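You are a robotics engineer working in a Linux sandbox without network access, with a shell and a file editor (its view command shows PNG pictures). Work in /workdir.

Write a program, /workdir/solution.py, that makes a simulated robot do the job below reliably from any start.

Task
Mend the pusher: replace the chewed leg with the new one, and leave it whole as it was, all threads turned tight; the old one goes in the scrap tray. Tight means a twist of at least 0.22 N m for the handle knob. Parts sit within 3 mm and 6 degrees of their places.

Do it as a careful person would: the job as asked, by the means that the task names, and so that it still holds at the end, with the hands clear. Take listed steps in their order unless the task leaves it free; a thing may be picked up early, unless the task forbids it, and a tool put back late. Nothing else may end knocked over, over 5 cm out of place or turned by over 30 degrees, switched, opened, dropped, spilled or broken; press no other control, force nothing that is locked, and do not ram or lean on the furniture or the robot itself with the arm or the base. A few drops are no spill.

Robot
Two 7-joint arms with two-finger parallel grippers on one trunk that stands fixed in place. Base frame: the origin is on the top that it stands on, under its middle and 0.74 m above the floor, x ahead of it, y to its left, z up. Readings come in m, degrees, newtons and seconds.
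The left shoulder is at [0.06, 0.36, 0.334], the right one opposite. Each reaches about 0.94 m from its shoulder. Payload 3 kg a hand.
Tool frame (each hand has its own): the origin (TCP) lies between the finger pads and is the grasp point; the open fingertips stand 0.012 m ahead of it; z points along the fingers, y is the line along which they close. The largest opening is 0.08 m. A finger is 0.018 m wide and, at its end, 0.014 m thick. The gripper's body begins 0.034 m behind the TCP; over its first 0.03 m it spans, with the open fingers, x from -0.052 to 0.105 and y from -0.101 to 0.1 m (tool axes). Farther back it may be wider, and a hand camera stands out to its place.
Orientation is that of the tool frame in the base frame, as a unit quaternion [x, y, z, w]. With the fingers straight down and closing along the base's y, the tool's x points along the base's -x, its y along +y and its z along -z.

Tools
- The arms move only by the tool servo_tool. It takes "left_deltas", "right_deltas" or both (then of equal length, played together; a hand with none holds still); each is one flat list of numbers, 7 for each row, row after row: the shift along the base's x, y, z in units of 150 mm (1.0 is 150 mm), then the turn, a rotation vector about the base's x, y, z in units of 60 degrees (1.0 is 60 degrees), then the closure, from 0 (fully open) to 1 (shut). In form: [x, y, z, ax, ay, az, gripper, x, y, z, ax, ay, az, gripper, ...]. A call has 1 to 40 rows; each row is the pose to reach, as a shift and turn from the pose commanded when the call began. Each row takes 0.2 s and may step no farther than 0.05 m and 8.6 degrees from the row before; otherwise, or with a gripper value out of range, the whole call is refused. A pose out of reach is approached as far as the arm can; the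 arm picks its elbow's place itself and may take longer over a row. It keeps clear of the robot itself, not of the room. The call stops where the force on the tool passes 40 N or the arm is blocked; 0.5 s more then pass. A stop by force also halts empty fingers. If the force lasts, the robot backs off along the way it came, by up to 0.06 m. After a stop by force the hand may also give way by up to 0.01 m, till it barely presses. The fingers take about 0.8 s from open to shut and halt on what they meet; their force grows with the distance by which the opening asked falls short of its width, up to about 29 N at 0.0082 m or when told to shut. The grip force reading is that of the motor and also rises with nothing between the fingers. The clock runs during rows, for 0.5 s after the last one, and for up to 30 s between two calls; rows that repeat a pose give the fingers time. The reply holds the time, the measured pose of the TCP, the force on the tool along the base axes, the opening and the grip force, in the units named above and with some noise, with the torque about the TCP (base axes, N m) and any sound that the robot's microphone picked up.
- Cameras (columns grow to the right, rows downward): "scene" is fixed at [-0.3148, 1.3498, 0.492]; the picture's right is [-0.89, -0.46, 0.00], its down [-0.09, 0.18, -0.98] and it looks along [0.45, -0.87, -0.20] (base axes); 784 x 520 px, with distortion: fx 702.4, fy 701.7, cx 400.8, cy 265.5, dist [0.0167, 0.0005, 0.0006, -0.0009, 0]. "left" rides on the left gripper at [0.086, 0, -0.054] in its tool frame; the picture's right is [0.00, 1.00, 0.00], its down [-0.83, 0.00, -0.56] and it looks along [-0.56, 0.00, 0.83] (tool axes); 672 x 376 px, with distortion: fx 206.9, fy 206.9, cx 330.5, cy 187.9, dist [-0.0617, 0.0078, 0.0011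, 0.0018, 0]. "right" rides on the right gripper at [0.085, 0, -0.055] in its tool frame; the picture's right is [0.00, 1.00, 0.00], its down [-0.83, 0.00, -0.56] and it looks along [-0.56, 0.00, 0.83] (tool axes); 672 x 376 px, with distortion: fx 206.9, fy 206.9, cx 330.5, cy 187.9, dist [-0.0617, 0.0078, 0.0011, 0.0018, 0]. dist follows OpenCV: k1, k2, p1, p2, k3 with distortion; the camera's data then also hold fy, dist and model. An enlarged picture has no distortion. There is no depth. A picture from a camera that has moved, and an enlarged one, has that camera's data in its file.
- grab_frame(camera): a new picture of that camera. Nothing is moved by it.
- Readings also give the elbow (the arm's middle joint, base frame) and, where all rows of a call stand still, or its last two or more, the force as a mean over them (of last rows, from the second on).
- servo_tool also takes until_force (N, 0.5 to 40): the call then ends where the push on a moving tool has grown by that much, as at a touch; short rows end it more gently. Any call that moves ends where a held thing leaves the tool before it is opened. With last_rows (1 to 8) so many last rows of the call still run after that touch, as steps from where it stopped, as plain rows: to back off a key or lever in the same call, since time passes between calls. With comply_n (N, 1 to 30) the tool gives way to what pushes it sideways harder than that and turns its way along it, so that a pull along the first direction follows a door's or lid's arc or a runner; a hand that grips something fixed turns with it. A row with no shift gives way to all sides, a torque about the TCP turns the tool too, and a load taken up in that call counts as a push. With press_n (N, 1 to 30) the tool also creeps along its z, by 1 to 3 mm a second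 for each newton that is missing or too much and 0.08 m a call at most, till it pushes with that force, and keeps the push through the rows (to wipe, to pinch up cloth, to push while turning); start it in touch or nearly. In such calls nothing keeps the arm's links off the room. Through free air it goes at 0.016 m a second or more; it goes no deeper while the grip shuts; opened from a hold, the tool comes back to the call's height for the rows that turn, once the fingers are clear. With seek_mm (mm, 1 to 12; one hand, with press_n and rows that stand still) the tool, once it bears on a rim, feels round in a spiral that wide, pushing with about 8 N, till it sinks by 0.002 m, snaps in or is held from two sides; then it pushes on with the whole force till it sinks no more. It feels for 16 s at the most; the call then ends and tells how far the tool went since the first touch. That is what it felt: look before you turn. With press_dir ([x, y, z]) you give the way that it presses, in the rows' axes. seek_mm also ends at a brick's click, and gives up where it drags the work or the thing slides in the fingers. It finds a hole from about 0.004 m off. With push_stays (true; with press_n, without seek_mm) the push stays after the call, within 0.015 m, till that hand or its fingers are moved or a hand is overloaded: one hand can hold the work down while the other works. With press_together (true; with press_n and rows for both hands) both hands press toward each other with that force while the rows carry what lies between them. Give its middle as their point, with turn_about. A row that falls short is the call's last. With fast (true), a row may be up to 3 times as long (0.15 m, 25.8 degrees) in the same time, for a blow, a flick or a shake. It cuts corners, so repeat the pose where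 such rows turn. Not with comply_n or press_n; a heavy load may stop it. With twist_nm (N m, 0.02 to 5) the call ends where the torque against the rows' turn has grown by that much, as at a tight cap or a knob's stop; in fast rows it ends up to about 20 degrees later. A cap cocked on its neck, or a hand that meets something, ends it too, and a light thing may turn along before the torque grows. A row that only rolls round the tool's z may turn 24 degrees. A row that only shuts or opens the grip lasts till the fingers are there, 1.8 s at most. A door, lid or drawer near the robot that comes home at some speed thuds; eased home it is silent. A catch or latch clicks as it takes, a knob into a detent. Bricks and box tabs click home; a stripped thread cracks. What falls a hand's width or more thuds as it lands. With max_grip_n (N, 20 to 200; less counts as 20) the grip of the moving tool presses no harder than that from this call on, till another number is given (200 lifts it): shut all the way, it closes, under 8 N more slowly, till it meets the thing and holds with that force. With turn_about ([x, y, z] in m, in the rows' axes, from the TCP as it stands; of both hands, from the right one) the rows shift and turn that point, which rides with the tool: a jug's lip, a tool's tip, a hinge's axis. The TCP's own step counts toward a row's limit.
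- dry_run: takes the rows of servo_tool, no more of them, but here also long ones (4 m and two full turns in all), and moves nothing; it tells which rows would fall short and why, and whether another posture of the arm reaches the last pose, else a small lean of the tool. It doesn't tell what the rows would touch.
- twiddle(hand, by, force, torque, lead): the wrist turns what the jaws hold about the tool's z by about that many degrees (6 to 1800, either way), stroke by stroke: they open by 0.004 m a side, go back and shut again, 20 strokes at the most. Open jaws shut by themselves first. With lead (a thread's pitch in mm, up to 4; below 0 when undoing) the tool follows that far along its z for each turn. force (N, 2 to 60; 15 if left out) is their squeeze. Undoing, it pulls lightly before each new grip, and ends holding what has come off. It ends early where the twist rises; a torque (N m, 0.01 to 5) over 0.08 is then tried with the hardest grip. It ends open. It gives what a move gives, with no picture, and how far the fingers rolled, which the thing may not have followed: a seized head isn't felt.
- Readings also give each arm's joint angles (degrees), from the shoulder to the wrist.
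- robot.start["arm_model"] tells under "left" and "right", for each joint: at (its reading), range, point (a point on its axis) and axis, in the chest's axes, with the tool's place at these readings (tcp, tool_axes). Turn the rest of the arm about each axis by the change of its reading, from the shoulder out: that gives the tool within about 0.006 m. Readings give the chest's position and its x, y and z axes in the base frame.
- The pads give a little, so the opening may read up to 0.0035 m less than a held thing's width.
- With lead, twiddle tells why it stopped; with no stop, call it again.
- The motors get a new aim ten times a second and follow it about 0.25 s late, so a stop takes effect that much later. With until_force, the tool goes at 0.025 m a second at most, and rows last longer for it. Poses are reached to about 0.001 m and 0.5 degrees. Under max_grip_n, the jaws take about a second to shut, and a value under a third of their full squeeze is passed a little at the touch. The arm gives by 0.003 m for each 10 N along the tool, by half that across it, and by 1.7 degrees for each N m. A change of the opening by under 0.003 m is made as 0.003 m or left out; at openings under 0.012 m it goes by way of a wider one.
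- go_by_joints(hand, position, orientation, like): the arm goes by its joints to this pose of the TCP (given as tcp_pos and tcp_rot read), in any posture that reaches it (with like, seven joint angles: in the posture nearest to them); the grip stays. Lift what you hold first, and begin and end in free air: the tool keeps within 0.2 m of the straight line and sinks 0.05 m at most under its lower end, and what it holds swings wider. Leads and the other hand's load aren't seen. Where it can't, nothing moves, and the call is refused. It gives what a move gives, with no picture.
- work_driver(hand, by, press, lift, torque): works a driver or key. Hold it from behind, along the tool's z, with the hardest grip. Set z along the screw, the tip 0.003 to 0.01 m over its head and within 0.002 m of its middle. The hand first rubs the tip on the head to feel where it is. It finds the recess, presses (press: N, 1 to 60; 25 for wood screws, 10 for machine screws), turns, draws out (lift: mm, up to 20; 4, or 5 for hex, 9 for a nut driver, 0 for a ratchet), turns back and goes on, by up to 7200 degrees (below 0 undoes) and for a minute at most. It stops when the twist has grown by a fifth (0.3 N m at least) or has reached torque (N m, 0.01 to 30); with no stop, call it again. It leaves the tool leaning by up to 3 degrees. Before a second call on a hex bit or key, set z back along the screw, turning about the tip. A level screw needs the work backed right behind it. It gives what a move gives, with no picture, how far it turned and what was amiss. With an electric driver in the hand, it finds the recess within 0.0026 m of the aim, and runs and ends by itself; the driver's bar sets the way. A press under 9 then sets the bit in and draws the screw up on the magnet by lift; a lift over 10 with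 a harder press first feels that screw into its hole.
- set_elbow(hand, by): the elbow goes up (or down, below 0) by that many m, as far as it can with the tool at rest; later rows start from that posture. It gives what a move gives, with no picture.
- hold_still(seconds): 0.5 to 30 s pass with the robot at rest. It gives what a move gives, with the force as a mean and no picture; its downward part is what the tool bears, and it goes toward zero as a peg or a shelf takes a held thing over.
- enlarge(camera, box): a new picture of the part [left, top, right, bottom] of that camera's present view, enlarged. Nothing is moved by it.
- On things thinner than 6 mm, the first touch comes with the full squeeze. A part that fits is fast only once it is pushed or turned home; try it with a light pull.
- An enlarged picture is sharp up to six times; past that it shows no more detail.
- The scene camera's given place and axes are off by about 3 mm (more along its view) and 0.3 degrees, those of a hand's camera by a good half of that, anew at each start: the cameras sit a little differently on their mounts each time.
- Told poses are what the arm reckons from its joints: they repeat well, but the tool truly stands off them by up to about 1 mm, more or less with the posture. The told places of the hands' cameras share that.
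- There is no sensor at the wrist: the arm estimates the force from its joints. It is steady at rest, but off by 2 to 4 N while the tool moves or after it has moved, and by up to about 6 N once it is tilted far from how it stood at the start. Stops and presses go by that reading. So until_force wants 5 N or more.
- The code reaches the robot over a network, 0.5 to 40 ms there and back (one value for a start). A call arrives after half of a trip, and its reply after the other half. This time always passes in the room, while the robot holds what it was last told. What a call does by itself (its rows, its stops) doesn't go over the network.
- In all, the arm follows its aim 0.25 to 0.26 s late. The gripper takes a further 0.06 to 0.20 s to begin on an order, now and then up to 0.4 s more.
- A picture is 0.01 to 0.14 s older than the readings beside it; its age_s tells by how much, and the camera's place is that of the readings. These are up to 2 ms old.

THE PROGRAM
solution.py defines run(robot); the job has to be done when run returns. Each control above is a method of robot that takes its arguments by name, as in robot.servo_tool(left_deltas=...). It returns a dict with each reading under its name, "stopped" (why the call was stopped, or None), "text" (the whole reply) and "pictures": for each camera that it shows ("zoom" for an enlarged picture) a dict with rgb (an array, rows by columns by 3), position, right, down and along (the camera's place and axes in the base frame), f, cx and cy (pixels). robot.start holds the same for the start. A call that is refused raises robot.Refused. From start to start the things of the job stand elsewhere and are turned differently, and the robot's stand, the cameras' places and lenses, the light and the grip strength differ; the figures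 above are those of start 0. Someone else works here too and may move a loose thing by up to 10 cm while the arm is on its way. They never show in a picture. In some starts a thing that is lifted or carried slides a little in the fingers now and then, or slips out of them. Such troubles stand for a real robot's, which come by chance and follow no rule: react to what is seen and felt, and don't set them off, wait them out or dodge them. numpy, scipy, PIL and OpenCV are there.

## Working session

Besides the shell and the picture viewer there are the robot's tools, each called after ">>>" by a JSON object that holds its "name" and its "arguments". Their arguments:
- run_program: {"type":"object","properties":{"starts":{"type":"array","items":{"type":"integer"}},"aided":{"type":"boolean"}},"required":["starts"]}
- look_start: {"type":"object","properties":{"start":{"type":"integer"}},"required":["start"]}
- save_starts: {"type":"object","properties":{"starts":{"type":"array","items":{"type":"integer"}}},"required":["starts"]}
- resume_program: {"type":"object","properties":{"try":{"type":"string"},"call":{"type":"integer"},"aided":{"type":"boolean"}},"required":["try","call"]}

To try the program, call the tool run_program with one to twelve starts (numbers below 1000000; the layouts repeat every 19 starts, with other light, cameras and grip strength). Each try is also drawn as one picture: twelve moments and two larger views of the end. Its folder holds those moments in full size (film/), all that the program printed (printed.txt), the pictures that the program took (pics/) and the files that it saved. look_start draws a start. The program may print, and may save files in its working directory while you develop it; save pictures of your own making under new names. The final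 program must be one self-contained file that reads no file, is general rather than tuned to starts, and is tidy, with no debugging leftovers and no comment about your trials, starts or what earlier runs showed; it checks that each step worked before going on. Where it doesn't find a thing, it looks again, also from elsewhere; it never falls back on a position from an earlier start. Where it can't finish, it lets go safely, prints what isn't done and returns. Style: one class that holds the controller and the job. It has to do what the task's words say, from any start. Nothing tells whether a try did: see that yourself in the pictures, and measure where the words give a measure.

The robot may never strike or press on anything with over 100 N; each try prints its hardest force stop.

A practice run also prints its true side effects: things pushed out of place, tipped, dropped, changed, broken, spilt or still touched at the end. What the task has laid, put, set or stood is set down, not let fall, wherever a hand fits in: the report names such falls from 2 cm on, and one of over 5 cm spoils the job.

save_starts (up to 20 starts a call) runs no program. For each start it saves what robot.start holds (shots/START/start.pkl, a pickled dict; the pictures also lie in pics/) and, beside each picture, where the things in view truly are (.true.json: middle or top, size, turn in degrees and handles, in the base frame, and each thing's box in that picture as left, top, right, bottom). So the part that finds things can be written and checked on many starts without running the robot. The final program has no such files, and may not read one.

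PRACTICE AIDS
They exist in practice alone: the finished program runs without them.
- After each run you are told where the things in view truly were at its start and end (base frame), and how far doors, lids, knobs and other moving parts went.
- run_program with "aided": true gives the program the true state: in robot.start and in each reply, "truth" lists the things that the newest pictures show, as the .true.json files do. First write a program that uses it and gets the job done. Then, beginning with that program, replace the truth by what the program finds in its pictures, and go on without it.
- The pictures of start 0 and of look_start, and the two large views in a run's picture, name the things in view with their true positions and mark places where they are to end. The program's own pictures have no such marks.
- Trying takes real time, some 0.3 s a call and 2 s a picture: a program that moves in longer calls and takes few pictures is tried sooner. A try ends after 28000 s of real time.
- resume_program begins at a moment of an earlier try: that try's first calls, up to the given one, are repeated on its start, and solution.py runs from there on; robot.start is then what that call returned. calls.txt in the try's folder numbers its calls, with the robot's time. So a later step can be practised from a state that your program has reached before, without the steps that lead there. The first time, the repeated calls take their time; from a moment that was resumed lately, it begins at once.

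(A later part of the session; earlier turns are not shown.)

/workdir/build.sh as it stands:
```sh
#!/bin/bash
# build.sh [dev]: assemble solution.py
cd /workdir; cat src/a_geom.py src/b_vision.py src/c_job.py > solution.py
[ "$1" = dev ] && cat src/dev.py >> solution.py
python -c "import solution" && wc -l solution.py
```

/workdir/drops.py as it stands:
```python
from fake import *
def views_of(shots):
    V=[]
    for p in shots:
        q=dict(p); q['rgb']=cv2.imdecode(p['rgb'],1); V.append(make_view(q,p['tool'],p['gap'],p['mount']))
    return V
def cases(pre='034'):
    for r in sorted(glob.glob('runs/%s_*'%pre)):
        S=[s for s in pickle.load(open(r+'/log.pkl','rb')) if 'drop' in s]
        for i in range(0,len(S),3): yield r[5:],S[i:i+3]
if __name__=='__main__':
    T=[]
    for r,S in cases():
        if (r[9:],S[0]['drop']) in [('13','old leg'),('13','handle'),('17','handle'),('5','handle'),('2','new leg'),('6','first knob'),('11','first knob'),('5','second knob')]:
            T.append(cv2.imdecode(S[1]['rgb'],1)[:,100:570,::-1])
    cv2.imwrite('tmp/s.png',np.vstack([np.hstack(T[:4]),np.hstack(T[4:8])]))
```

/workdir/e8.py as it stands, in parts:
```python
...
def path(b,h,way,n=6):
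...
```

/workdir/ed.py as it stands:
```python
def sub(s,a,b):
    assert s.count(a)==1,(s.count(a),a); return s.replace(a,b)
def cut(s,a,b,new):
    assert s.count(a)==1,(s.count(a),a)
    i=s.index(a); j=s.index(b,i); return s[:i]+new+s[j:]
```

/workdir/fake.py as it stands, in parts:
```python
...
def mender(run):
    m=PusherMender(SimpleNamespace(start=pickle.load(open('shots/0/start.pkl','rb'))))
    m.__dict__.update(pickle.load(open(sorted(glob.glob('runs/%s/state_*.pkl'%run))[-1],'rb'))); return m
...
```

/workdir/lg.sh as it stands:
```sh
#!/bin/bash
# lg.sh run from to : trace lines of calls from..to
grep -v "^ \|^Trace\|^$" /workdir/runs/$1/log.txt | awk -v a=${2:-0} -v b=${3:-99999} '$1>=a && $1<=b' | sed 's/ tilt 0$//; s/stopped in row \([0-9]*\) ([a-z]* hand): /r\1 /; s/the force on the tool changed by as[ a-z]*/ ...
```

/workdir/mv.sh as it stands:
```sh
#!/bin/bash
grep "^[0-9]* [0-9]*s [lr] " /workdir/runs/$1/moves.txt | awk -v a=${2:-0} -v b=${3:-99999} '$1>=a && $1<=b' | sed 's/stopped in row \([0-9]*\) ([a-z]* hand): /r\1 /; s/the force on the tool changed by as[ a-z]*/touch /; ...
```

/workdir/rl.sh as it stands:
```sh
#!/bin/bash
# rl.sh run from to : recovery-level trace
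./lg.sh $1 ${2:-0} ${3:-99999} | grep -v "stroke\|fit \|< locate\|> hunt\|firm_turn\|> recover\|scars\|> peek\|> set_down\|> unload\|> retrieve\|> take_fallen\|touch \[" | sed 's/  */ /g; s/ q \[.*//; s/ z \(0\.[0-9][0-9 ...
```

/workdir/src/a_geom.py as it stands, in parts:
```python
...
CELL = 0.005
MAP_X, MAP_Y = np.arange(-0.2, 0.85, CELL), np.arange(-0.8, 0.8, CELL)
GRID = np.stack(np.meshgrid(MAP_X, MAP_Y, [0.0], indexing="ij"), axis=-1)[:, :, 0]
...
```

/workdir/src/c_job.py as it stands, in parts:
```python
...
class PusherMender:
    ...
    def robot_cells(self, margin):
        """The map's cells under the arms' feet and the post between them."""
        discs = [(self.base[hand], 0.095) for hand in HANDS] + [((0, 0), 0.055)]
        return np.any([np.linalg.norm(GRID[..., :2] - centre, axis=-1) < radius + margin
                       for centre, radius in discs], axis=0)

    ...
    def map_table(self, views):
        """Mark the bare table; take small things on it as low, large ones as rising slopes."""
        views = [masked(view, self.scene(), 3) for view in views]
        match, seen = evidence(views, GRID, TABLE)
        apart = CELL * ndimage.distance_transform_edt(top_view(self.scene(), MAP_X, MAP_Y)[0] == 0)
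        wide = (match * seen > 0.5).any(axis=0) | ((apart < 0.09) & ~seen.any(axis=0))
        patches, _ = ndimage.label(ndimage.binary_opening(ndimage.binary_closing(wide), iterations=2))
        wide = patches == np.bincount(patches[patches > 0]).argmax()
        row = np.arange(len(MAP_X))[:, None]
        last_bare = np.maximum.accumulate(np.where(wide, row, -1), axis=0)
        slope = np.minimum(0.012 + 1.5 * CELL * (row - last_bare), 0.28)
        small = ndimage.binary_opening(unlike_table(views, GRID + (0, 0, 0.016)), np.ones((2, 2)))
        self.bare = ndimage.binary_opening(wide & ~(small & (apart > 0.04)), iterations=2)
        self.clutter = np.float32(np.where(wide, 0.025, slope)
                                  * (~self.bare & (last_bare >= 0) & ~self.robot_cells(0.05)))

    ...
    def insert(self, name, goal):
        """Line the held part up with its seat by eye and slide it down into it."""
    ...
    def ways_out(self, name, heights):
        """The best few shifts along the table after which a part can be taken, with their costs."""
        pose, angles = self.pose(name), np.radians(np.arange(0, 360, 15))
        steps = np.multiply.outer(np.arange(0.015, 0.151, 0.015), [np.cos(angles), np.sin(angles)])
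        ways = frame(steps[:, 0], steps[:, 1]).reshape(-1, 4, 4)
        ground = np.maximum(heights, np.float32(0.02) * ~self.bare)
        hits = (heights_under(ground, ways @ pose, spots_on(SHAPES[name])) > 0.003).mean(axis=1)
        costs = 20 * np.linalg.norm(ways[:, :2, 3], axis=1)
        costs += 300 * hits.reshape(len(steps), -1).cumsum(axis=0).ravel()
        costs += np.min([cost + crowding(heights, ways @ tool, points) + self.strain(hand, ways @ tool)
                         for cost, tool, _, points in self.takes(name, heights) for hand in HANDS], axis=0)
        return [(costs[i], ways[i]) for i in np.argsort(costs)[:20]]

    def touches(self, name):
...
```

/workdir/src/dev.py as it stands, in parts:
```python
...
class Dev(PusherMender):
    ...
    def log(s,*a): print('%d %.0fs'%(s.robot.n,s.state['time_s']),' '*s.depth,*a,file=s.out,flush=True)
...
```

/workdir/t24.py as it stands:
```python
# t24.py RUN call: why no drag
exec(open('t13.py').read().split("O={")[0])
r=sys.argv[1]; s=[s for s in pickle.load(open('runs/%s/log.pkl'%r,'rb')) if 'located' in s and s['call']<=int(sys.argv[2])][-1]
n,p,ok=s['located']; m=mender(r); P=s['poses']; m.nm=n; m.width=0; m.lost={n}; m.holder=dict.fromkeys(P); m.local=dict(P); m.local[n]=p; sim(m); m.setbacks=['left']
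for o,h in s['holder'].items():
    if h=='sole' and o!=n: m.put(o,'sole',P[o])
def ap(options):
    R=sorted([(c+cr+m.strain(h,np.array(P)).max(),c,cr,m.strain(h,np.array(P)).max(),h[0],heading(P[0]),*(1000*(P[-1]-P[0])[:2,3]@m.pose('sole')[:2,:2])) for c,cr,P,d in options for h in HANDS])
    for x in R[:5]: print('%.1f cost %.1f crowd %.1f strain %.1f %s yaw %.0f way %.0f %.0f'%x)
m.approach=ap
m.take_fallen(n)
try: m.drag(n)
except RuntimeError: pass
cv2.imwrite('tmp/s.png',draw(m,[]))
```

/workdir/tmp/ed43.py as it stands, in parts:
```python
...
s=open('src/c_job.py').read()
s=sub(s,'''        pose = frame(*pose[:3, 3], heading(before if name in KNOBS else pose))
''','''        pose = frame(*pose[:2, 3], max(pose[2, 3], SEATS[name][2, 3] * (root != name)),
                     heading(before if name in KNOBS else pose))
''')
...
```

>>> {"name": "run_program", "arguments": {"starts": [44,47,48,58,52,53], "aided": true}}

```text
start 44: the program ran to its end; ended at 2615 s after 1161 calls; force stops 3, the hardest at 40 N; side effects: pb leg worn was dropped, not set down; picture: runs/043_start44/film.png
truly, at the start (base frame, m): pusher sole middle [0.425, 0.211, 0.039], turned -120.0 degrees; leg middle [0.307, -0.243, 0.022], turned -87.0 degrees; leg middle [0.44, 0.203, 0.022], turned 60.0 degrees; riser middle [0.425, 0.211, 0.041], turned -120.0 degrees; pusher handle middle [0.425, 0.211, 0.092], turned -120.0 degrees; handle knob middle [0.473, 0.296, 0.076], turned -120.0 degrees; handle knob middle [0.376, 0.126, 0.076], turned -120.0 degrees; chewed leg middle [0.41, 0.22, 0.022], turned -120.0 degrees; scrap top [0.455, -0.12, 0.004], turned -90.0 degrees; pusher leaflet middle [0.624, 0.095, 0.133], turned -89.0 degrees; clamp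 knob middle [0.45, 0.452, 0.013], turned -70.0 degrees; clamp knob middle [0.45, 0.527, 0.013], turned -90.0 degrees; feather middle [0.358, 0.468, 0.008], turned -90.0 degrees; feather middle [0.359, 0.516, 0.008], turned -93.0 degrees; scrap tray middle [0.455, -0.12, 0.015], turned -90.0 degrees; spacer middle [0.445, 0.595, 0.014], turned -90.0 degrees
truly, at the end (base frame, m): pusher sole middle [0.424, 0.212, 0.039], turned -115.0 degrees; leg middle [0.307, -0.243, 0.022], turned -87.0 degrees; leg middle [0.441, 0.205, 0.022], turned 65.0 degrees; riser middle [0.552, -0.293, 0.013], turned -138.0 degrees; pusher handle middle [0.26, 0.142, 0.038], turned -116.0 degrees; handle knob middle [0.359, 0.02, 0.013], turned 135.0 degrees; handle knob middle [0.279, 0.001, 0.013], turned 136.0 degrees; chewed leg middle [0.525, -0.159, 0.012], turned -86.0 degrees; scrap top [0.449, -0.119, 0.004], turned -90.0 degrees
Trying to take the second knob off: the second knob slipped out of the fingers
Trying to put the old leg in the scrap tray: the old leg slipped out of the fingers
Trying to put the old leg in the scrap tray: the old leg can't be stood up
Trying to put the old leg in the scrap tray: the old leg can't be stood up
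Trying to put the old leg in the scrap tray: the old leg can't be stood up
Trying to put the old leg in the scrap tray: the old leg can't be stood up
Trying to put the old leg in the scrap tray: the old leg can't be stood up
Trying to put the old leg in the scrap tray: the old leg can't be stood up
Trying to put the old leg in the scrap tray: the old leg can't be stood up
Not done: put the old leg in the scrap tray, fit the new leg, fit the riser, fit the handle, fit the second knob, fit the first knob, put the pusher back in its place

start 47: the program ran to its end; ended at 1543 s after 843 calls; force stops 0; side effects: none; picture: runs/043_start47/film.png
truly, at the start (base frame, m): pusher sole middle [0.13, -0.163, 0.039], turned -68.0 degrees; leg middle [0.274, -0.21, 0.022], turned 101.0 degrees; leg middle [0.147, -0.157, 0.022], turned 112.0 degrees; riser middle [0.13, -0.163, 0.041], turned -68.0 degrees; pusher handle middle [0.13, -0.163, 0.092], turned -68.0 degrees; handle knob middle [0.093, -0.073, 0.076], turned -68.0 degrees; handle knob middle [0.168, -0.255, 0.076], turned -68.0 degrees; chewed leg middle [0.114, -0.17, 0.022], turned -68.0 degrees; scrap top [0.282, 0.029, 0.004], turned 172.0 degrees; pusher leaflet middle [0.534, 0.1, 0.133], turned -90.0 degrees; scrap tray middle [0.282, 0.029, 0.015], turned 172.0 degrees
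truly, at the end (base frame, m): pusher sole middle [0.293, -0.071, 0.039], turned -1.0 degrees; leg middle [0.293, -0.089, 0.022], turned -1.0 degrees; leg middle [0.293, -0.053, 0.022], turned 179.0 degrees; riser middle [0.294, -0.072, 0.041], turned -1.0 degrees; pusher handle middle [0.293, -0.072, 0.092], turned 0.0 degrees; handle knob middle [0.45, -0.388, 0.014], turned -38.0 degrees; handle knob middle [0.391, -0.073, 0.076], turned -81.0 degrees; chewed leg middle [0.282, 0.033, 0.026], turned -9.0 degrees; scrap top [0.282, 0.033, 0.004], turned 171.0 degrees; feather board leaflet middle [0.543, 0.82, 0.133], turned -90.0 degrees; spacer middle [0.345, 0.655, 0.014], turned -90.0 degrees; feather middle [0.258, 0.655, 0.008], turned -88.0 degrees; feather middle [0.176, 0.657, 0.008], turned -93.0 degrees; feather middle [0.259, 0.609, 0.008], turned -92.0 degrees; spacer middle [0.345, 0.595, 0.014], turned -90.0 degrees; feather middle [0.175, 0.609, 0.008], turned -90.0 degrees
Trying to take the second knob off: the second knob slipped out of the fingers
Trying to put the old leg in the scrap tray: the old leg slipped out of the fingers
Trying to fit the new leg: the new leg slipped out of the fingers
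Trying to fit the second knob: the second knob slipped out of the fingers
Trying to fit the first knob: the first knob slipped out of the fingers
Trying to fit the first knob: no hand reaches the first knob
Trying to fit the first knob: no hand reaches the first knob
Trying to fit the first knob: no hand reaches the first knob
Trying to fit the first knob: no hand reaches the first knob
Trying to fit the first knob: no hand reaches the first knob
Trying to fit the first knob: no hand reaches the first knob
Trying to fit the first knob: no hand reaches the first knob
Not done: fit the first knob, put the pusher back in its place

start 48: the program ran to its end; ended at 1744 s after 1039 calls; force stops 0; side effects: none; picture: runs/043_start48/film.png
truly, at the start (base frame, m): pusher sole middle [0.227, 0.073, 0.039], turned -117.0 degrees; leg middle [0.193, -0.094, 0.022], turned 173.0 degrees; leg middle [0.243, 0.065, 0.022], turned 63.0 degrees; riser middle [0.227, 0.073, 0.041], turned -117.0 degrees; pusher handle middle [0.227, 0.073, 0.092], turned -117.0 degrees; handle knob middle [0.272, 0.16, 0.076], turned -117.0 degrees; handle knob middle [0.182, -0.015, 0.076], turned -117.0 degrees; chewed leg middle [0.212, 0.081, 0.022], turned -117.0 degrees; scrap top [0.301, -0.27, 0.004], turned -166.0 degrees; pusher leaflet middle [0.562, 0.125, 0.133], turned -94.0 degrees; clamp knob middle [0.45, 0.402, 0.013], turned -70.0 degrees; clamp knob middle [0.45, 0.477, 0.013], turned -90.0 degrees; feather middle [0.358, 0.418, 0.008], turned -90.0 degrees; scrap tray middle [0.301, -0.27, 0.015], turned -166.0 degrees; feather middle [0.359, 0.466, 0.008], turned -93.0 degrees; spacer middle [0.445, 0.545, 0.014], turned -90.0 degrees
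truly, at the end (base frame, m): pusher sole middle [0.228, 0.071, 0.039], turned -113.0 degrees; leg middle [0.211, 0.078, 0.022], turned -114.0 degrees; leg middle [0.244, 0.064, 0.022], turned 66.0 degrees; riser middle [0.228, 0.071, 0.041], turned -113.0 degrees; pusher handle middle [0.228, 0.071, 0.092], turned -114.0 degrees; handle knob middle [0.266, 0.162, 0.076], turned 138.0 degrees; handle knob middle [0.188, -0.018, 0.076], turned 112.0 degrees; chewed leg middle [0.306, -0.289, 0.026], turned -162.0 degrees; scrap top [0.307, -0.289, 0.004], turned -161.0 degrees; feather middle [0.276, 0.607, 0.008], turned -93.0 degrees; feather middle [0.358, 0.605, 0.008], turned -88.0 degrees
Trying to take the second knob off: the second knob slipped out of the fingers
Trying to take the riser off: the riser slipped out of the fingers
Trying to take the riser off: the riser slipped out of the fingers
Trying to take the riser off: the left hand has no way to [ 0.34 -0.12  0.21]
Trying to take the riser off: the riser slipped out of the fingers
Trying to put the old leg in the scrap tray: the old leg slipped out of the fingers
Trying to fit the new leg: the new leg slipped out of the fingers
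Trying to fit the second knob: the second knob slipped out of the fingers
The pusher is mended.

start 58: the program ran to its end; ended at 3488 s after 1787 calls; force stops 0; side effects: none; picture: runs/043_start58/film.png
truly, at the start (base frame, m): pusher sole middle [0.229, 0.21, 0.039], turned -91.0 degrees; leg middle [0.013, -0.114, 0.022], turned 10.0 degrees; leg middle [0.246, 0.209, 0.022], turned 89.0 degrees; riser middle [0.229, 0.21, 0.041], turned -91.0 degrees; pusher handle middle [0.229, 0.21, 0.092], turned -91.0 degrees; handle knob middle [0.231, 0.307, 0.076], turned -91.0 degrees; handle knob middle [0.226, 0.111, 0.076], turned -91.0 degrees; chewed leg middle [0.211, 0.21, 0.022], turned -91.0 degrees; scrap top [0.312, -0.176, 0.004], turned -98.0 degrees; pusher leaflet middle [0.51, 0.029, 0.133], turned -90.0 degrees; clamp knob middle [0.35, 0.452, 0.013], turned -70.0 degrees; clamp knob middle [0.35, 0.527, 0.013], turned -90.0 degrees; scrap tray middle [0.312, -0.176, 0.015], turned -98.0 degrees; spacer middle [0.345, 0.595, 0.014], turned -90.0 degrees; spacer middle [0.345, 0.655, 0.014], turned -90.0 degrees; feather middle [0.258, 0.561, 0.008], turned -89.0 degrees
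truly, at the end (base frame, m): pusher sole middle [0.229, 0.209, 0.039], turned -91.0 degrees; leg middle [0.211, 0.209, 0.022], turned -92.0 degrees; leg middle [0.246, 0.208, 0.022], turned 89.0 degrees; riser middle [0.23, 0.209, 0.041], turned -91.0 degrees; pusher handle middle [0.229, 0.21, 0.092], turned -92.0 degrees; handle knob middle [0.232, 0.308, 0.076], turned 75.0 degrees; handle knob middle [0.227, 0.11, 0.076], turned -76.0 degrees; chewed leg middle [0.315, -0.181, 0.026], turned 82.0 degrees; scrap top [0.315, -0.181, 0.004], turned -99.0 degrees; feather board leaflet middle [0.544, 0.82, 0.133], turned -90.0 degrees; spacer middle [0.345, 0.655, 0.014], turned -90.0 degrees; feather middle [0.258, 0.655, 0.008], turned -88.0 degrees; feather middle [0.176, 0.657, 0.008], turned -93.0 degrees; feather middle [0.259, 0.609, 0.008], turned -92.0 degrees; spacer middle [0.345, 0.595, 0.014], turned -90.0 degrees
Trying to take the first knob off: the first knob slipped out of the fingers
Trying to take the first knob off: the right hand was stopped: stopped in row 7 (right hand): the arm was blocked (hand on something outside); the commanded pose is now the measured one
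Trying to put the old leg in the scrap tray: the old leg slipped out of the fingers
Trying to put the old leg in the scrap tray: the old leg slipped out of the fingers
Trying to fit the new leg: the new leg slipped out of the fingers
Trying to fit the new leg: the new leg slipped out of the fingers
Trying to fit the new leg: the left hand was stopped: stopped in row 3 (left hand): the held thing left the tool; the commanded pose is now the measured one
Trying to fit the new leg: the fingers missed the new leg
Trying to fit the second knob: the second knob is out of sight
Trying to fit the second knob: the second knob slipped out of the fingers
Trying to fit the second knob: the fingers landed on the second knob
Trying to fit the second knob: the second knob can't be stood up
Trying to fit the second knob: the second knob can't be stood up
Trying to fit the second knob: the right hand was stopped: stopped in row 9 (right hand): the arm was blocked (hand on something outside); the commanded pose is now the measured one
Trying to fit the first knob: the first knob slipped out of the fingers
Trying to fit the first knob: the fingers landed on the first knob
The pusher is mended.

start 52: the program ran to its end; ended at 1290 s after 813 calls; force stops 0; side effects: none; picture: runs/043_start52/film.png
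truly, at the start (base frame, m): pusher sole middle [0.291, 0.143, 0.039], turned -45.0 degrees; leg middle [0.122, -0.165, 0.022], turned -75.0 degrees; leg middle [0.304, 0.155, 0.022], turned 135.0 degrees; riser middle [0.291, 0.143, 0.041], turned -45.0 degrees; pusher handle middle [0.291, 0.143, 0.092], turned -45.0 degrees; handle knob middle [0.222, 0.211, 0.076], turned -45.0 degrees; handle knob middle [0.362, 0.073, 0.076], turned -45.0 degrees; chewed leg middle [0.279, 0.13, 0.022], turned -45.0 degrees; clamp knob middle [0.4, 0.452, 0.013], turned -70.0 degrees; clamp knob middle [0.4, 0.527, 0.013], turned -90.0 degrees; spacer middle [0.395, 0.595, 0.014], turned -90.0 degrees; feather middle [0.308, 0.468, 0.008], turned -90.0 degrees; pusher leaflet middle [0.577, 0.134, 0.133], turned -90.0 degrees; feather middle [0.309, 0.516, 0.008], turned -93.0 degrees; feather middle [0.308, 0.561, 0.008], turned -89.0 degrees; spacer middle [0.395, 0.655, 0.014], turned -90.0 degrees
truly, at the end (base frame, m): pusher sole middle [0.292, 0.142, 0.039], turned -44.0 degrees; leg middle [0.28, 0.129, 0.022], turned -44.0 degrees; leg middle [0.304, 0.154, 0.022], turned 136.0 degrees; riser middle [0.292, 0.142, 0.041], turned -44.0 degrees; pusher handle middle [0.292, 0.142, 0.092], turned -44.0 degrees; handle knob middle [0.222, 0.211, 0.076], turned 108.0 degrees; handle knob middle [0.361, 0.073, 0.076], turned 170.0 degrees; chewed leg middle [0.406, -0.119, 0.026], turned -90.0 degrees; scrap top [0.405, -0.12, 0.004], turned -90.0 degrees; feather middle [0.308, 0.655, 0.008], turned -88.0 degrees; spacer middle [0.395, 0.655, 0.014], turned -90.0 degrees; feather middle [0.309, 0.609, 0.008], turned -92.0 degrees; feather middle [0.225, 0.609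, 0.008], turned -90.0 degrees; feather board leaflet middle [0.594, 0.82, 0.133], turned -90.0 degrees; spacer middle [0.395, 0.595, 0.014], turned -90.0 degrees
Trying to take the second knob off: the second knob slipped out of the fingers
Trying to put the old leg in the scrap tray: the old leg slipped out of the fingers
Trying to fit the new leg: the new leg slipped out of the fingers
Trying to fit the first knob: the first knob slipped out of the fingers
Trying to fit the first knob: the right hand was stopped: stopped in row 8 (right hand): the arm was blocked (hand on something outside); the commanded pose is now the measured one
The pusher is mended.

start 53: the program ran to its end; ended at 1287 s after 818 calls; force stops 0; side effects: none; picture: runs/043_start53/film.png
truly, at the start (base frame, m): pusher sole middle [0.216, 0.207, 0.039], turned -84.0 degrees; leg middle [0.386, 0.063, 0.022], turned 9.0 degrees; leg middle [0.233, 0.208, 0.022], turned 96.0 degrees; riser middle [0.216, 0.207, 0.041], turned -84.0 degrees; pusher handle middle [0.216, 0.207, 0.092], turned -84.0 degrees; handle knob middle [0.205, 0.303, 0.076], turned -84.0 degrees; handle knob middle [0.226, 0.108, 0.076], turned -84.0 degrees; chewed leg middle [0.198, 0.205, 0.022], turned -84.0 degrees; scrap top [0.435, -0.189, 0.004], turned -86.0 degrees; pusher leaflet middle [0.624, 0.043, 0.133], turned -89.0 degrees; clamp knob middle [0.45, 0.477, 0.013], turned -90.0 degrees; spacer middle [0.445, 0.545, 0.014], turned -90.0 degrees; clamp knob middle [0.45, 0.402, 0.013], turned -70.0 degrees; feather middle [0.359, 0.466, 0.008], turned -93.0 degrees; spacer middle [0.445, 0.605, 0.014], turned -90.0 degrees; feather middle [0.358, 0.511, 0.008], turned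 -89.0 degrees
truly, at the end (base frame, m): pusher sole middle [0.217, 0.206, 0.039], turned -84.0 degrees; leg middle [0.199, 0.204, 0.022], turned -84.0 degrees; leg middle [0.234, 0.208, 0.022], turned 96.0 degrees; riser middle [0.217, 0.206, 0.041], turned -84.0 degrees; pusher handle middle [0.217, 0.206, 0.092], turned -84.0 degrees; handle knob middle [0.205, 0.304, 0.076], turned 165.0 degrees; handle knob middle [0.227, 0.109, 0.076], turned 131.0 degrees; chewed leg middle [0.436, -0.174, 0.016], turned -79.0 degrees; scrap top [0.436, -0.189, 0.004], turned -85.0 degrees; feather middle [0.276, 0.607, 0.008], turned -93.0 degrees; feather middle [0.358, 0.605, 0.008], turned -88.0 degrees
Trying to put the old leg in the scrap tray: the old leg slipped out of the fingers
Trying to fit the new leg: the new leg slipped out of the fingers
Trying to fit the new leg: the fingers landed on the new leg
The pusher is mended.
```

```bash
cd /workdir; W=110 ./rl.sh 043_start44 300 520 | head -60; echo; W=110 ./rl.sh 043_start47 700 790 | head -30
```

```text
303 486s < close_in riser None gap 0.0297 42.0 z0.057
306 488s < choose riser right cost 1.9 goal [ 0.54 -0.28] -131
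310 496s < lower -0.0002 gap 0.0297 41.6 z0.029
312 498s > scrap old leg r
313 498s < choose old leg tray right cost 0.9 goal [ 0.452 -0.123] -90
313 498s > pick old leg r
319 508s < close_in old leg None gap 0.0125 42.5 z0.043
322 510s < choose old leg tray right cost 0.0 goal [ 0.452 -0.123] -90
327 517s DROP old leg z 81
328 518s SETBACK the old leg slipped out of the fingers
340 532s located old leg True at [277. 242. 15.] yaw 26 tilt 75 err 0.6 0.1 1.5 -0.5 tilt 68
340 532s < settled old leg 0.0
340 532s > drag old leg r
356 574s located old leg True at [266. 235. 11.] yaw 28 tilt 90 err 0.1 0.5 2.2 0.2 tilt 90
356 574s < settled old leg 0.0
356 574s > drag old leg r
373 619s located old leg True at [253. 230. 10.] yaw 28 tilt 90 err 0.2 1.0 2.9 0.4 tilt 90
373 619s < settled old leg 0.0
373 619s > drag old leg r
389 662s located old leg True at [265. 236. 11.] yaw 28 tilt 90 err 0.9 0.1 2.4 0.3 tilt 90
389 662s < settled old leg 0.0
389 662s > drag old leg r
396 690s stop: r4 the force on the tool passed its limit [ 0.5157 -0.1171 0.0361] F [-1.5, 1.7, 1.0] Tz 
406 706s located old leg True at [259. 235. 11.] yaw 28 tilt 90 err 0.3 0.7 2.6 0.3 tilt 90
406 706s < settled old leg 0.0
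406 706s > drag old leg r
422 748s located old leg True at [271. 241. 11.] yaw 28 tilt 90 err 1.0 0.2 2.6 0.4 tilt 90
422 748s < settled old leg 0.0
422 748s > drag old leg r
429 774s stop: r4 the force on the tool passed its limit [ 0.5228 -0.145 0.036 ] F [-0.4, 1.2, -0.3] Tz
439 791s located old leg True at [263. 237. 12.] yaw 28 tilt 90 err 0.2 -0.6 1.8 -0.2 tilt 90
439 791s < settled old leg 0.0
439 791s > drag old leg r
445 817s stop: r4 the force on the tool passed its limit [ 0.5276 -0.1424 0.0361] F [0.2, -0.1, -0.2] Tz
446 820s SETBACK the old leg can't be stood up
459 841s located old leg True at [257. 234. 12.] yaw 29 tilt 90 err 1.2 -1.1 1.6 0.5 tilt 90
459 841s < settled old leg 0.0
459 841s > drag old leg l
476 886s located old leg True at [268. 244. 12.] yaw 29 tilt 90 err 1.0 -1.3 0.4 0.4 tilt 90
476 886s < settled old leg 0.0
476 886s > drag old leg l
492 930s located old leg True at [280. 251. 12.] yaw 29 tilt 90 err 1.5 -0.9 0.6 0.2 tilt 90
492 930s < settled old leg 0.0
492 930s > drag old leg l
508 972s located old leg True at [270. 241. 12.] yaw 29 tilt 90 err 0.2 -0.6 0.9 0.1 tilt 90
508 972s < settled old leg 0.0
508 972s > drag old leg l

712 1233s stop: r3 the torque grew by the amount asked; th [ 0.3912 -0.0716 0.0866] F [1.9, -1.8, 1.0] Tz
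717 1240s stop: r2 the torque grew by the amount asked; th [ 0.3913 -0.0713 0.0871] F [0.6, -1.8, 2.1] Tz
722 1246s stop: r2 the torque grew by the amount asked; th [ 0.3914 -0.0707 0.0864] F [1.0, -1.3, 2.4] Tz
725 1249s > assemble first knob r
729 1258s < choose first knob sole left cost 1.6 goal [ 0.196 -0.07 ] 65
729 1258s > pick first knob l
735 1272s < close_in first knob None gap 0.0322 31.3 z0.026
738 1273s < choose first knob sole left cost 0.6 goal [ 0.196 -0.07 ] 64
738 1273s > insert first knob l
740 1277s DROP first knob z 88
741 1278s SETBACK the first knob slipped out of the fingers
753 1290s located first knob False at [-99. 1. 13.] yaw 35 tilt 0 err -160.5 113.1 -63.5 -28.9
753 1290s > overview l
766 1316s located first knob True at [ 160. -315. 17.] yaw 123 tilt 61 err 1.1 1.3 2.2 16.4 tilt 63
777 1351s located first knob True at [ 159. -317. 15.] yaw 79 tilt 63 err -0.6 -0.1 -1.0 -27.5 tilt 63
777 1351s < settled first knob 0.0
777 1351s > drag first knob r
777 1351s SETBACK no hand reaches the first knob
787 1380s located first knob True at [ 158. -315. 15.] yaw 121 tilt 62 err 0.9 0.3 -0.6 15.0 tilt 63
787 1380s < settled first knob 0.0
787 1380s > drag first knob r
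787 1380s SETBACK no hand reaches the first knob
```

View /workdir/runs/043_start44/film.png

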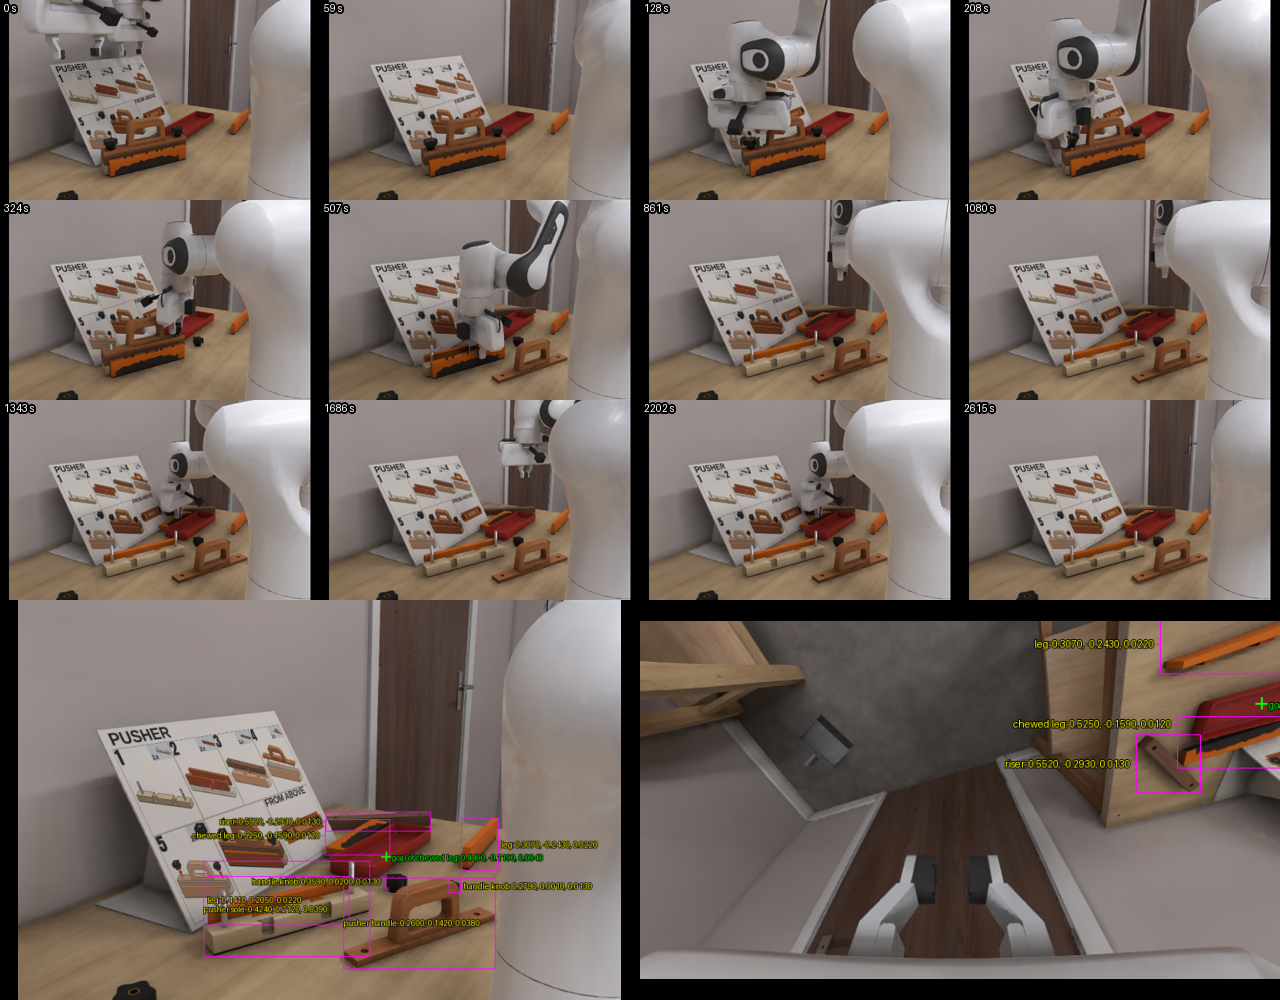

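```bash
cd /workdir && W=200 ./mv.sh 043_start44 388 398; python t24.py 043_start44 389; python t24.py 043_start47 777; cp tmp/s.png tmp/s47.png;  python t24.py 043_start44 389 >/dev/null; python -c "
import cv2,numpy as np
cv2.imwrite('tmp/s.png',cv2.resize(np.hstack([cv2.imread('tmp/s.png'),cv2.imread('tmp/s47.png')]),None,fx=.8,fy=.8))"
```

```text
388 662s r n15 3.8s to [ 0.41 -0.12 0.21] 144.4 err [ 0.3 -1. 0.6] [-0.1 -0.2 0.2] gap 0.0 F [-0.2, 0.9, -1.7] Tz -0.07 q [ -8 -14 44 150 14 41 60] {} 
392 683s r n5 21.5s to [ 0.5151 -0.1281 0.2 ] 180.0 err [ 0.2 -0.7 0.8] [ 0.2 -0. -0.5] gap 0.0 F [-0.4, 0.8, -0.2] Tz -0.06 q [-14 6 41 134 -7 41 31] {} 
394 686s r n4 1.5s to [ 0.5151 -0.1281 0.0656] 180.0 err [ 0.4 0. -0. ] [0. 0. 0.1] gap 0.0 F [-0.8, 1.3, 0.1] Tz -0.02 q [ 25 22 2 135 -2 23 29] {} 
395 690s r n16 3.0s to [ 0.5151 -0.1281 0.0196] 180.0 err [ -0.4 0.1 -16.6] [0. 0. 0.1] gap 0.0 F [-1.9, 1.6, 2.0] Tz 0.09 q [ 26 27 0 133 0 20 28] {'until_force': 6} r12 touch ; the commanded pose no
396 691s r n4 1.3s to [ 0.5155 -0.113 0.0362] 179.9 err [-0.2 -4.1 0.1] [ 0. 0. -0.] gap 0.0077 F [-1.5, 1.7, 1.0] Tz -0.19 q [ 28 28 0 132 -1 20 29] {'press_n': 6} r4 the force on the tool passed its
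397 692s r n5 1.5s to [ 0.5157 -0.1171 0.2 ] 179.9 err [ 0.4 -0.9 0.5] [-0. -0.1 -0. ] gap 0.0 F [-0.5, 2.6, -1.2] Tz -0.03 q [ 27 5 1 133 0 41 28] {} 
14.0 cost 0.0 crowd 14.0 strain 0.1 r yaw -88 way 0 0
14.4 cost 0.4 crowd 14.0 strain 0.1 r yaw -88 way 0 0
15.5 cost 1.5 crowd 14.0 strain 0.1 r yaw -88 way 0 0
19.5 cost 6.0 crowd 13.4 strain 0.1 r yaw -88 way 0 0
19.9 cost 6.4 crowd 13.4 strain 0.1 r yaw -88 way 0 0
31.4 cost 30.8 crowd 0.4 strain 0.1 r yaw 180 way 14 6
31.8 cost 31.3 crowd 0.4 strain 0.1 r yaw -150 way 14 6
31.8 cost 31.3 crowd 0.4 strain 0.1 r yaw -105 way 14 6
31.8 cost 31.3 crowd 0.4 strain 0.1 r yaw 180 way 14 6
31.8 cost 31.3 crowd 0.4 strain 0.1 r yaw -165 way 14 6
19.3 cost 0.7 crowd 18.4 strain 0.1 r yaw -161 way 0 0
19.4 cost 0.7 crowd 18.7 strain 0.1 r yaw -161 way 0 0
20.2 cost 0.9 crowd 19.1 strain 0.1 r yaw -161 way 0 0
23.6 cost 2.8 crowd 20.8 strain 0.0 r yaw -161 way 0 0
31.4 cost 8.2 crowd 21.7 strain 1.4 r yaw -161 way 0 0
16.8 cost 3.2 crowd 13.0 strain 0.6 r yaw 105 way 15 58
17.0 cost 2.6 crowd 13.1 strain 1.2 r yaw 90 way 15 58
17.0 cost 3.2 crowd 13.0 strain 0.9 r yaw 105 way -1 60
17.0 cost 3.5 crowd 13.0 strain 0.6 r yaw 105 way 23 87
17.0 cost 3.5 crowd 13.0 strain 0.6 r yaw 105 way 19 73
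```

View /workdir/tmp/s.png

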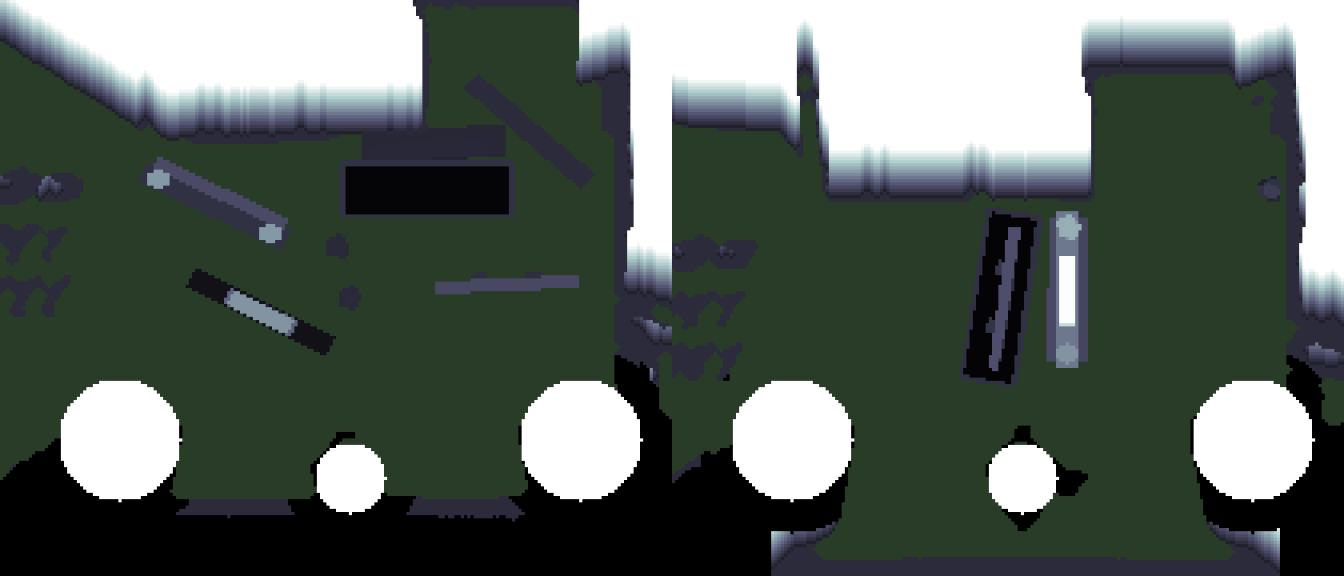

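```bash
cd /workdir && grep -h "DROP old leg" runs/04[1-3]*/log.txt | head -30 | tr '\n' ';'; echo; W=120 ./rl.sh 043_start53 300 380 | head -24; grep -l "dropped" runs/*/printed.txt runs/*/*.txt 2>/dev/null | sort -u | head; ls runs/043_start53
```

```text
317 479s     DROP old leg z 70;332 512s     DROP old leg z 72;307 469s    DROP old leg z 83;347 530s     DROP old leg z 71;327 506s    DROP old leg z 53;299 444s     DROP old leg z 68;298 451s     DROP old leg z 96;339 503s    DROP old leg z 81;306 467s    DROP old leg z 68;299 439s     DROP old leg z 99;320 483s     DROP old leg z 66;341 528s     DROP old leg z 106;312 462s     DROP old leg z 99;320 481s     DROP old leg z 100;299 442s     DROP old leg z 50;368 558s    DROP old leg z 87;327 517s    DROP old leg z 81;341 545s     DROP old leg z 108;499 836s    DROP old leg z 66;339 519s    DROP old leg z 69;314 476s     DROP old leg z 47;393 685s     DROP old leg z 70;
300 458s < lower -0.0012 gap 0.0298 43.1 z0.028
302 460s > scrap old leg r
303 460s < choose old leg tray right cost 1.4 goal [ 0.432 -0.189] -86
303 460s > pick old leg r
309 469s < close_in old leg None gap 0.0125 42.9 z0.043
312 471s < choose old leg tray right cost 0.3 goal [ 0.432 -0.189] -86
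314 476s DROP old leg z 47
315 477s SETBACK the old leg slipped out of the fingers
327 492s located old leg True at [171. 317. 17.] yaw 46 tilt 96 err -0.8 0.7 -0.0 -0.1 tilt 90
327 492s < settled old leg 1.0
327 492s > scrap old leg r
327 492s > assemble new leg r
328 492s < choose new leg sole right cost 1.2 goal [0.256 0.161] -125
328 492s > pick new leg r
335 522s < close_in new leg None gap 0.0125 42.9 z0.043
338 523s < choose new leg sole right cost 0.4 goal [0.256 0.161] -125
338 523s > insert new leg r
340 528s DROP new leg z 80
341 529s SETBACK the new leg slipped out of the fingers
353 545s located new leg True at [ 16. -63. 22.] yaw 51 tilt 83 err -0.3 12.8 -2.0 0.2 tilt 99
353 545s < settled new leg 0.0
359 571s < close_in new leg None gap 0.0434 42.9 z0.039
362 576s < choose new leg right cost 2.9 goal [0.42 0.06] 151
366 586s < lower -0.0053 gap 0.0434 42.7 z0.021
calls.txt
film
film.png
log.pkl
log.txt
moves.txt
pics
printed.txt
solution.py
state_818.pkl
```

```bash
cd /workdir && cat > tmp/ed44.py <<'EOF'
import sys; sys.path.insert(0,'/workdir')
from ed import *
s=open('src/c_job.py').read()
s=sub(s,'''        slope = np.minimum(0.012 + 1.5 * CELL * (row - last_bare), 0.28)
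''','''        slope = np.minimum(0.012 + 1.5 * CELL * (row - last_bare), 0.28)
        side_edges = ~ndimage.binary_erosion(wide.any(axis=0), iterations=12)
''')
s=sub(s,"np.where(wide, 0.025, slope)","np.where(wide | side_edges, 0.025, slope)")
s=sub(s,"        return [(costs[i], ways[i]) for i in np.argsort(costs)[:20]]\n","        return [(costs[i], ways[i]) for i in np.argsort(costs)[:20] if costs[i] < 25]\n")
open('src/c_job.py','w').write(s)
EOF
python tmp/ed44.py && ./build.sh dev; ls t*.py; sed -n 1,40p t13.py
```

```text
1864 solution.py
t1.py
t10.py
t11.py
t12.py
t13.py
t14.py
t15.py
t16.py
t17.py
t18.py
t19.py
t2.py
t20.py
t21.py
t22.py
t23.py
t24.py
t3.py
t4.py
t5.py
t6.py
t7.py
t8.py
t9.py
t_col.py
t_plot.py
# offline smoke test of the retrieval planners with a yes-man robot
from drops import *
class Yes:
    Refused=KeyError
    def __init__(s,m): s.m=m
    def dry_run(s,**k): return {'text':''}
def sim(m):
    def servo(poses,openings=None,**o):
        h=m.hand; m.parked.discard(h); a=[m.aim[h]]+poses
        st=max(np.degrees(np.linalg.norm(offset(p,q)[3:])) for p,q in zip(a,a[1:])); sh=max(np.linalg.norm(offset(p,q)[:3]) for p,q in zip(a,a[1:]))
        assert st<8.6 and sh<0.05,(st,sh)
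        m.deltas(poses,[0]*len(poses))
        m.aim[h]=poses[-1]; m.state=dict(m.state); m.state[h+'_tcp_pos']=poses[-1][:3,3]; m.state[h+'_tcp_rot']=Rotation.from_matrix(poses[-1][:3,:3]).as_quat()
        m.state[h+'_joint angles']=[0]*7; m.state[h+'_finger_gap']=GRIPS[m.nm].width
        if openings: m.opening[h]=openings[-1]
        return False
    m.servo=servo; m.robot=Yes(m)
O={(r,n):p for r,n,p in pickle.load(open('tmp/t7.pkl','rb'))}
for r,S in cases():
    n=S[0]['drop']
    if (r,n) not in O: continue
    m=mender(r); P=S[0]['poses']; m.nm=n; m.width=0; m.lost={n}; m.holder=dict.fromkeys(P); m.local=dict(P); m.local[n]=O[r,n]; sim(m); t0=time.time(); out=''
    for o in P:
        if o not in ('sole','good leg','tray',n): m.local[o]=frame(0.7,0.7)
    if m.settled(n,0.1): print(r,n,'settled',m.holder[n]); continue
    t=tilt(m.pose(n))
    if m.take_fallen(n):
        along,camera=np.linalg.inv(m.taken)[0,[3,0]]; out='took %.3f %.0f'%(along,camera)
        if n not in KNOBS and toppled(roll_of(-m.taken[2])) and along*camera>0.08: m.hand_over(n); out+=' handed'
        m.unload(); out+=' -> tilt %.0f z %.0f'%(tilt(m.pose(n)),m.pose(n)[2,3]*1000)
    else: m.drag(n); out='drag'
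    print(r,n,'tilt %.0f'%t,out,'%.1fs'%(time.time()-t0))
```

```bash
cd /workdir && cat drops.py | head -40; cat > t25.py <<'EOF'
from drops import *
import glob
seen={}
for d in sorted(glob.glob('runs/0[34]*/log.pkl'))[::-1]:
    r=d.split('/')[1]; L=int(r.split('start')[1])%19
    if L in seen or not glob.glob('runs/%s/state_*.pkl'%r): continue
    try: m=mender(r)
    except Exception as e: continue
    ys=MAP_Y[m.bare.any(axis=0)]
    tall=(m.clutter>0.03)&(GRID[...,0]<0.62)&(GRID[...,0]>0.3)
    lab,n=ndimage.label(tall.any(axis=0))
    seen[L]='%d bare y %.2f %.2f tall '%(L,ys.min(),ys.max())+' '.join('[%.2f %.2f]'%(MAP_Y[lab==k].min(),MAP_Y[lab==k].max()) for k in range(1,n+1))
for L in sorted(seen): print(seen[L])
EOF
python t25.py
```

```text
from fake import *
def views_of(shots):
    V=[]
    for p in shots:
        q=dict(p); q['rgb']=cv2.imdecode(p['rgb'],1); V.append(make_view(q,p['tool'],p['gap'],p['mount']))
    return V
def cases(pre='034'):
    for r in sorted(glob.glob('runs/%s_*'%pre)):
        S=[s for s in pickle.load(open(r+'/log.pkl','rb')) if 'drop' in s]
        for i in range(0,len(S),3): yield r[5:],S[i:i+3]
if __name__=='__main__':
    T=[]
    for r,S in cases():
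        if (r[9:],S[0]['drop']) in [('13','old leg'),('13','handle'),('17','handle'),('5','handle'),('2','new leg'),('6','first knob'),('11','first knob'),('5','second knob')]:
            T.append(cv2.imdecode(S[1]['rgb'],1)[:,100:570,::-1])
    cv2.imwrite('tmp/s.png',np.vstack([np.hstack(T[:4]),np.hstack(T[4:8])]))
0 bare y -0.80 0.79 tall [-0.80 -0.47] [-0.12 0.31] [0.33 0.41] [0.48 0.51] [0.54 0.79]
1 bare y -0.80 0.79 tall [-0.80 -0.35] [-0.17 0.24] [0.33 0.79]
2 bare y -0.80 0.79 tall [-0.80 -0.47] [-0.14 0.27] [0.35 0.49] [0.57 0.79]
3 bare y -0.69 0.79 tall [-0.74 -0.49] [-0.16 0.26] [0.50 0.50] [0.54 0.79]
4 bare y -0.70 0.79 tall [-0.76 -0.48] [-0.20 0.22] [0.57 0.79]
5 bare y -0.80 0.79 tall [-0.80 -0.48] [-0.11 0.44] [0.49 0.50] [0.55 0.55] [0.56 0.79]
6 bare y -0.80 0.79 tall [-0.80 -0.43] [-0.11 0.42] [0.46 0.49] [0.54 0.55] [0.62 0.79]
7 bare y -0.69 0.79 tall [-0.74 -0.47] [-0.17 0.25] [0.41 0.41] [0.48 0.49] [0.54 0.79]
8 bare y -0.74 0.79 tall [-0.80 -0.53] [-0.39 -0.35] [-0.20 0.21] [0.33 0.44] [0.50 0.79]
9 bare y -0.80 0.79 tall [-0.80 -0.42] [-0.10 0.33] [0.35 0.79]
10 bare y -0.80 0.79 tall [-0.80 -0.48] [-0.08 0.79]
11 bare y -0.80 0.79 tall [-0.80 -0.47] [-0.38 -0.35] [-0.19 0.24] [0.33 0.42] [0.48 0.49] [0.54 0.79]
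12 bare y -0.78 0.79 tall [-0.80 -0.53] [-0.47 -0.35] [-0.22 0.19] [0.33 0.45] [0.50 0.79]
13 bare y -0.80 0.79 tall [-0.80 -0.52] [-0.35 -0.33] [-0.18 0.23] [0.35 0.40] [0.43 0.44] [0.45 0.45] [0.49 0.50] [0.51 0.79]
14 bare y -0.80 0.79 tall [-0.80 -0.42] [-0.07 0.57] [0.60 0.79]
15 bare y -0.80 0.79 tall [-0.80 -0.48] [-0.16 0.25] [0.34 0.36] [0.40 0.41] [0.48 0.50] [0.57 0.79]
16 bare y -0.73 0.79 tall [-0.77 -0.57] [-0.56 0.11] [0.39 0.40] [0.45 0.79]
17 bare y -0.69 0.79 tall [-0.73 -0.58] [-0.39 -0.35] [-0.26 0.17] [0.38 0.40] [0.44 0.79]
18 bare y -0.80 0.79 tall [-0.80 -0.43] [-0.10 0.52] [0.54 0.54] [0.61 0.79]
```

```bash
cd /workdir && cat > t26.py <<'EOF'
from drops import *
import glob
seen={}
for d in sorted(glob.glob('runs/0[34]*/log.pkl'))[::-1]:
    r=d.split('/')[1]; L=int(r.split('start')[1])%19
    if L in seen or not glob.glob('runs/%s/state_*.pkl'%r): continue
    try: m=mender(r)
    except Exception as e: continue
    im=np.dstack([np.uint8(np.clip(m.clutter*1500,0,255))]*3); im[m.bare]=(40,90,40); im[m.robot_cells(0)]=(0,0,200)
    im=np.ascontiguousarray(im[::-1,::-1]); cv2.putText(im,str(L),(5,205),0,0.6,(0,255,255),1); seen[L]=im
T=[seen[L] for L in sorted(seen)]+[seen[0]*0]
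cv2.imwrite('tmp/s.png',np.vstack([np.hstack(T[i:i+4]) for i in range(0,20,4)]))
EOF
python t26.py
```

```text
(no output)
```

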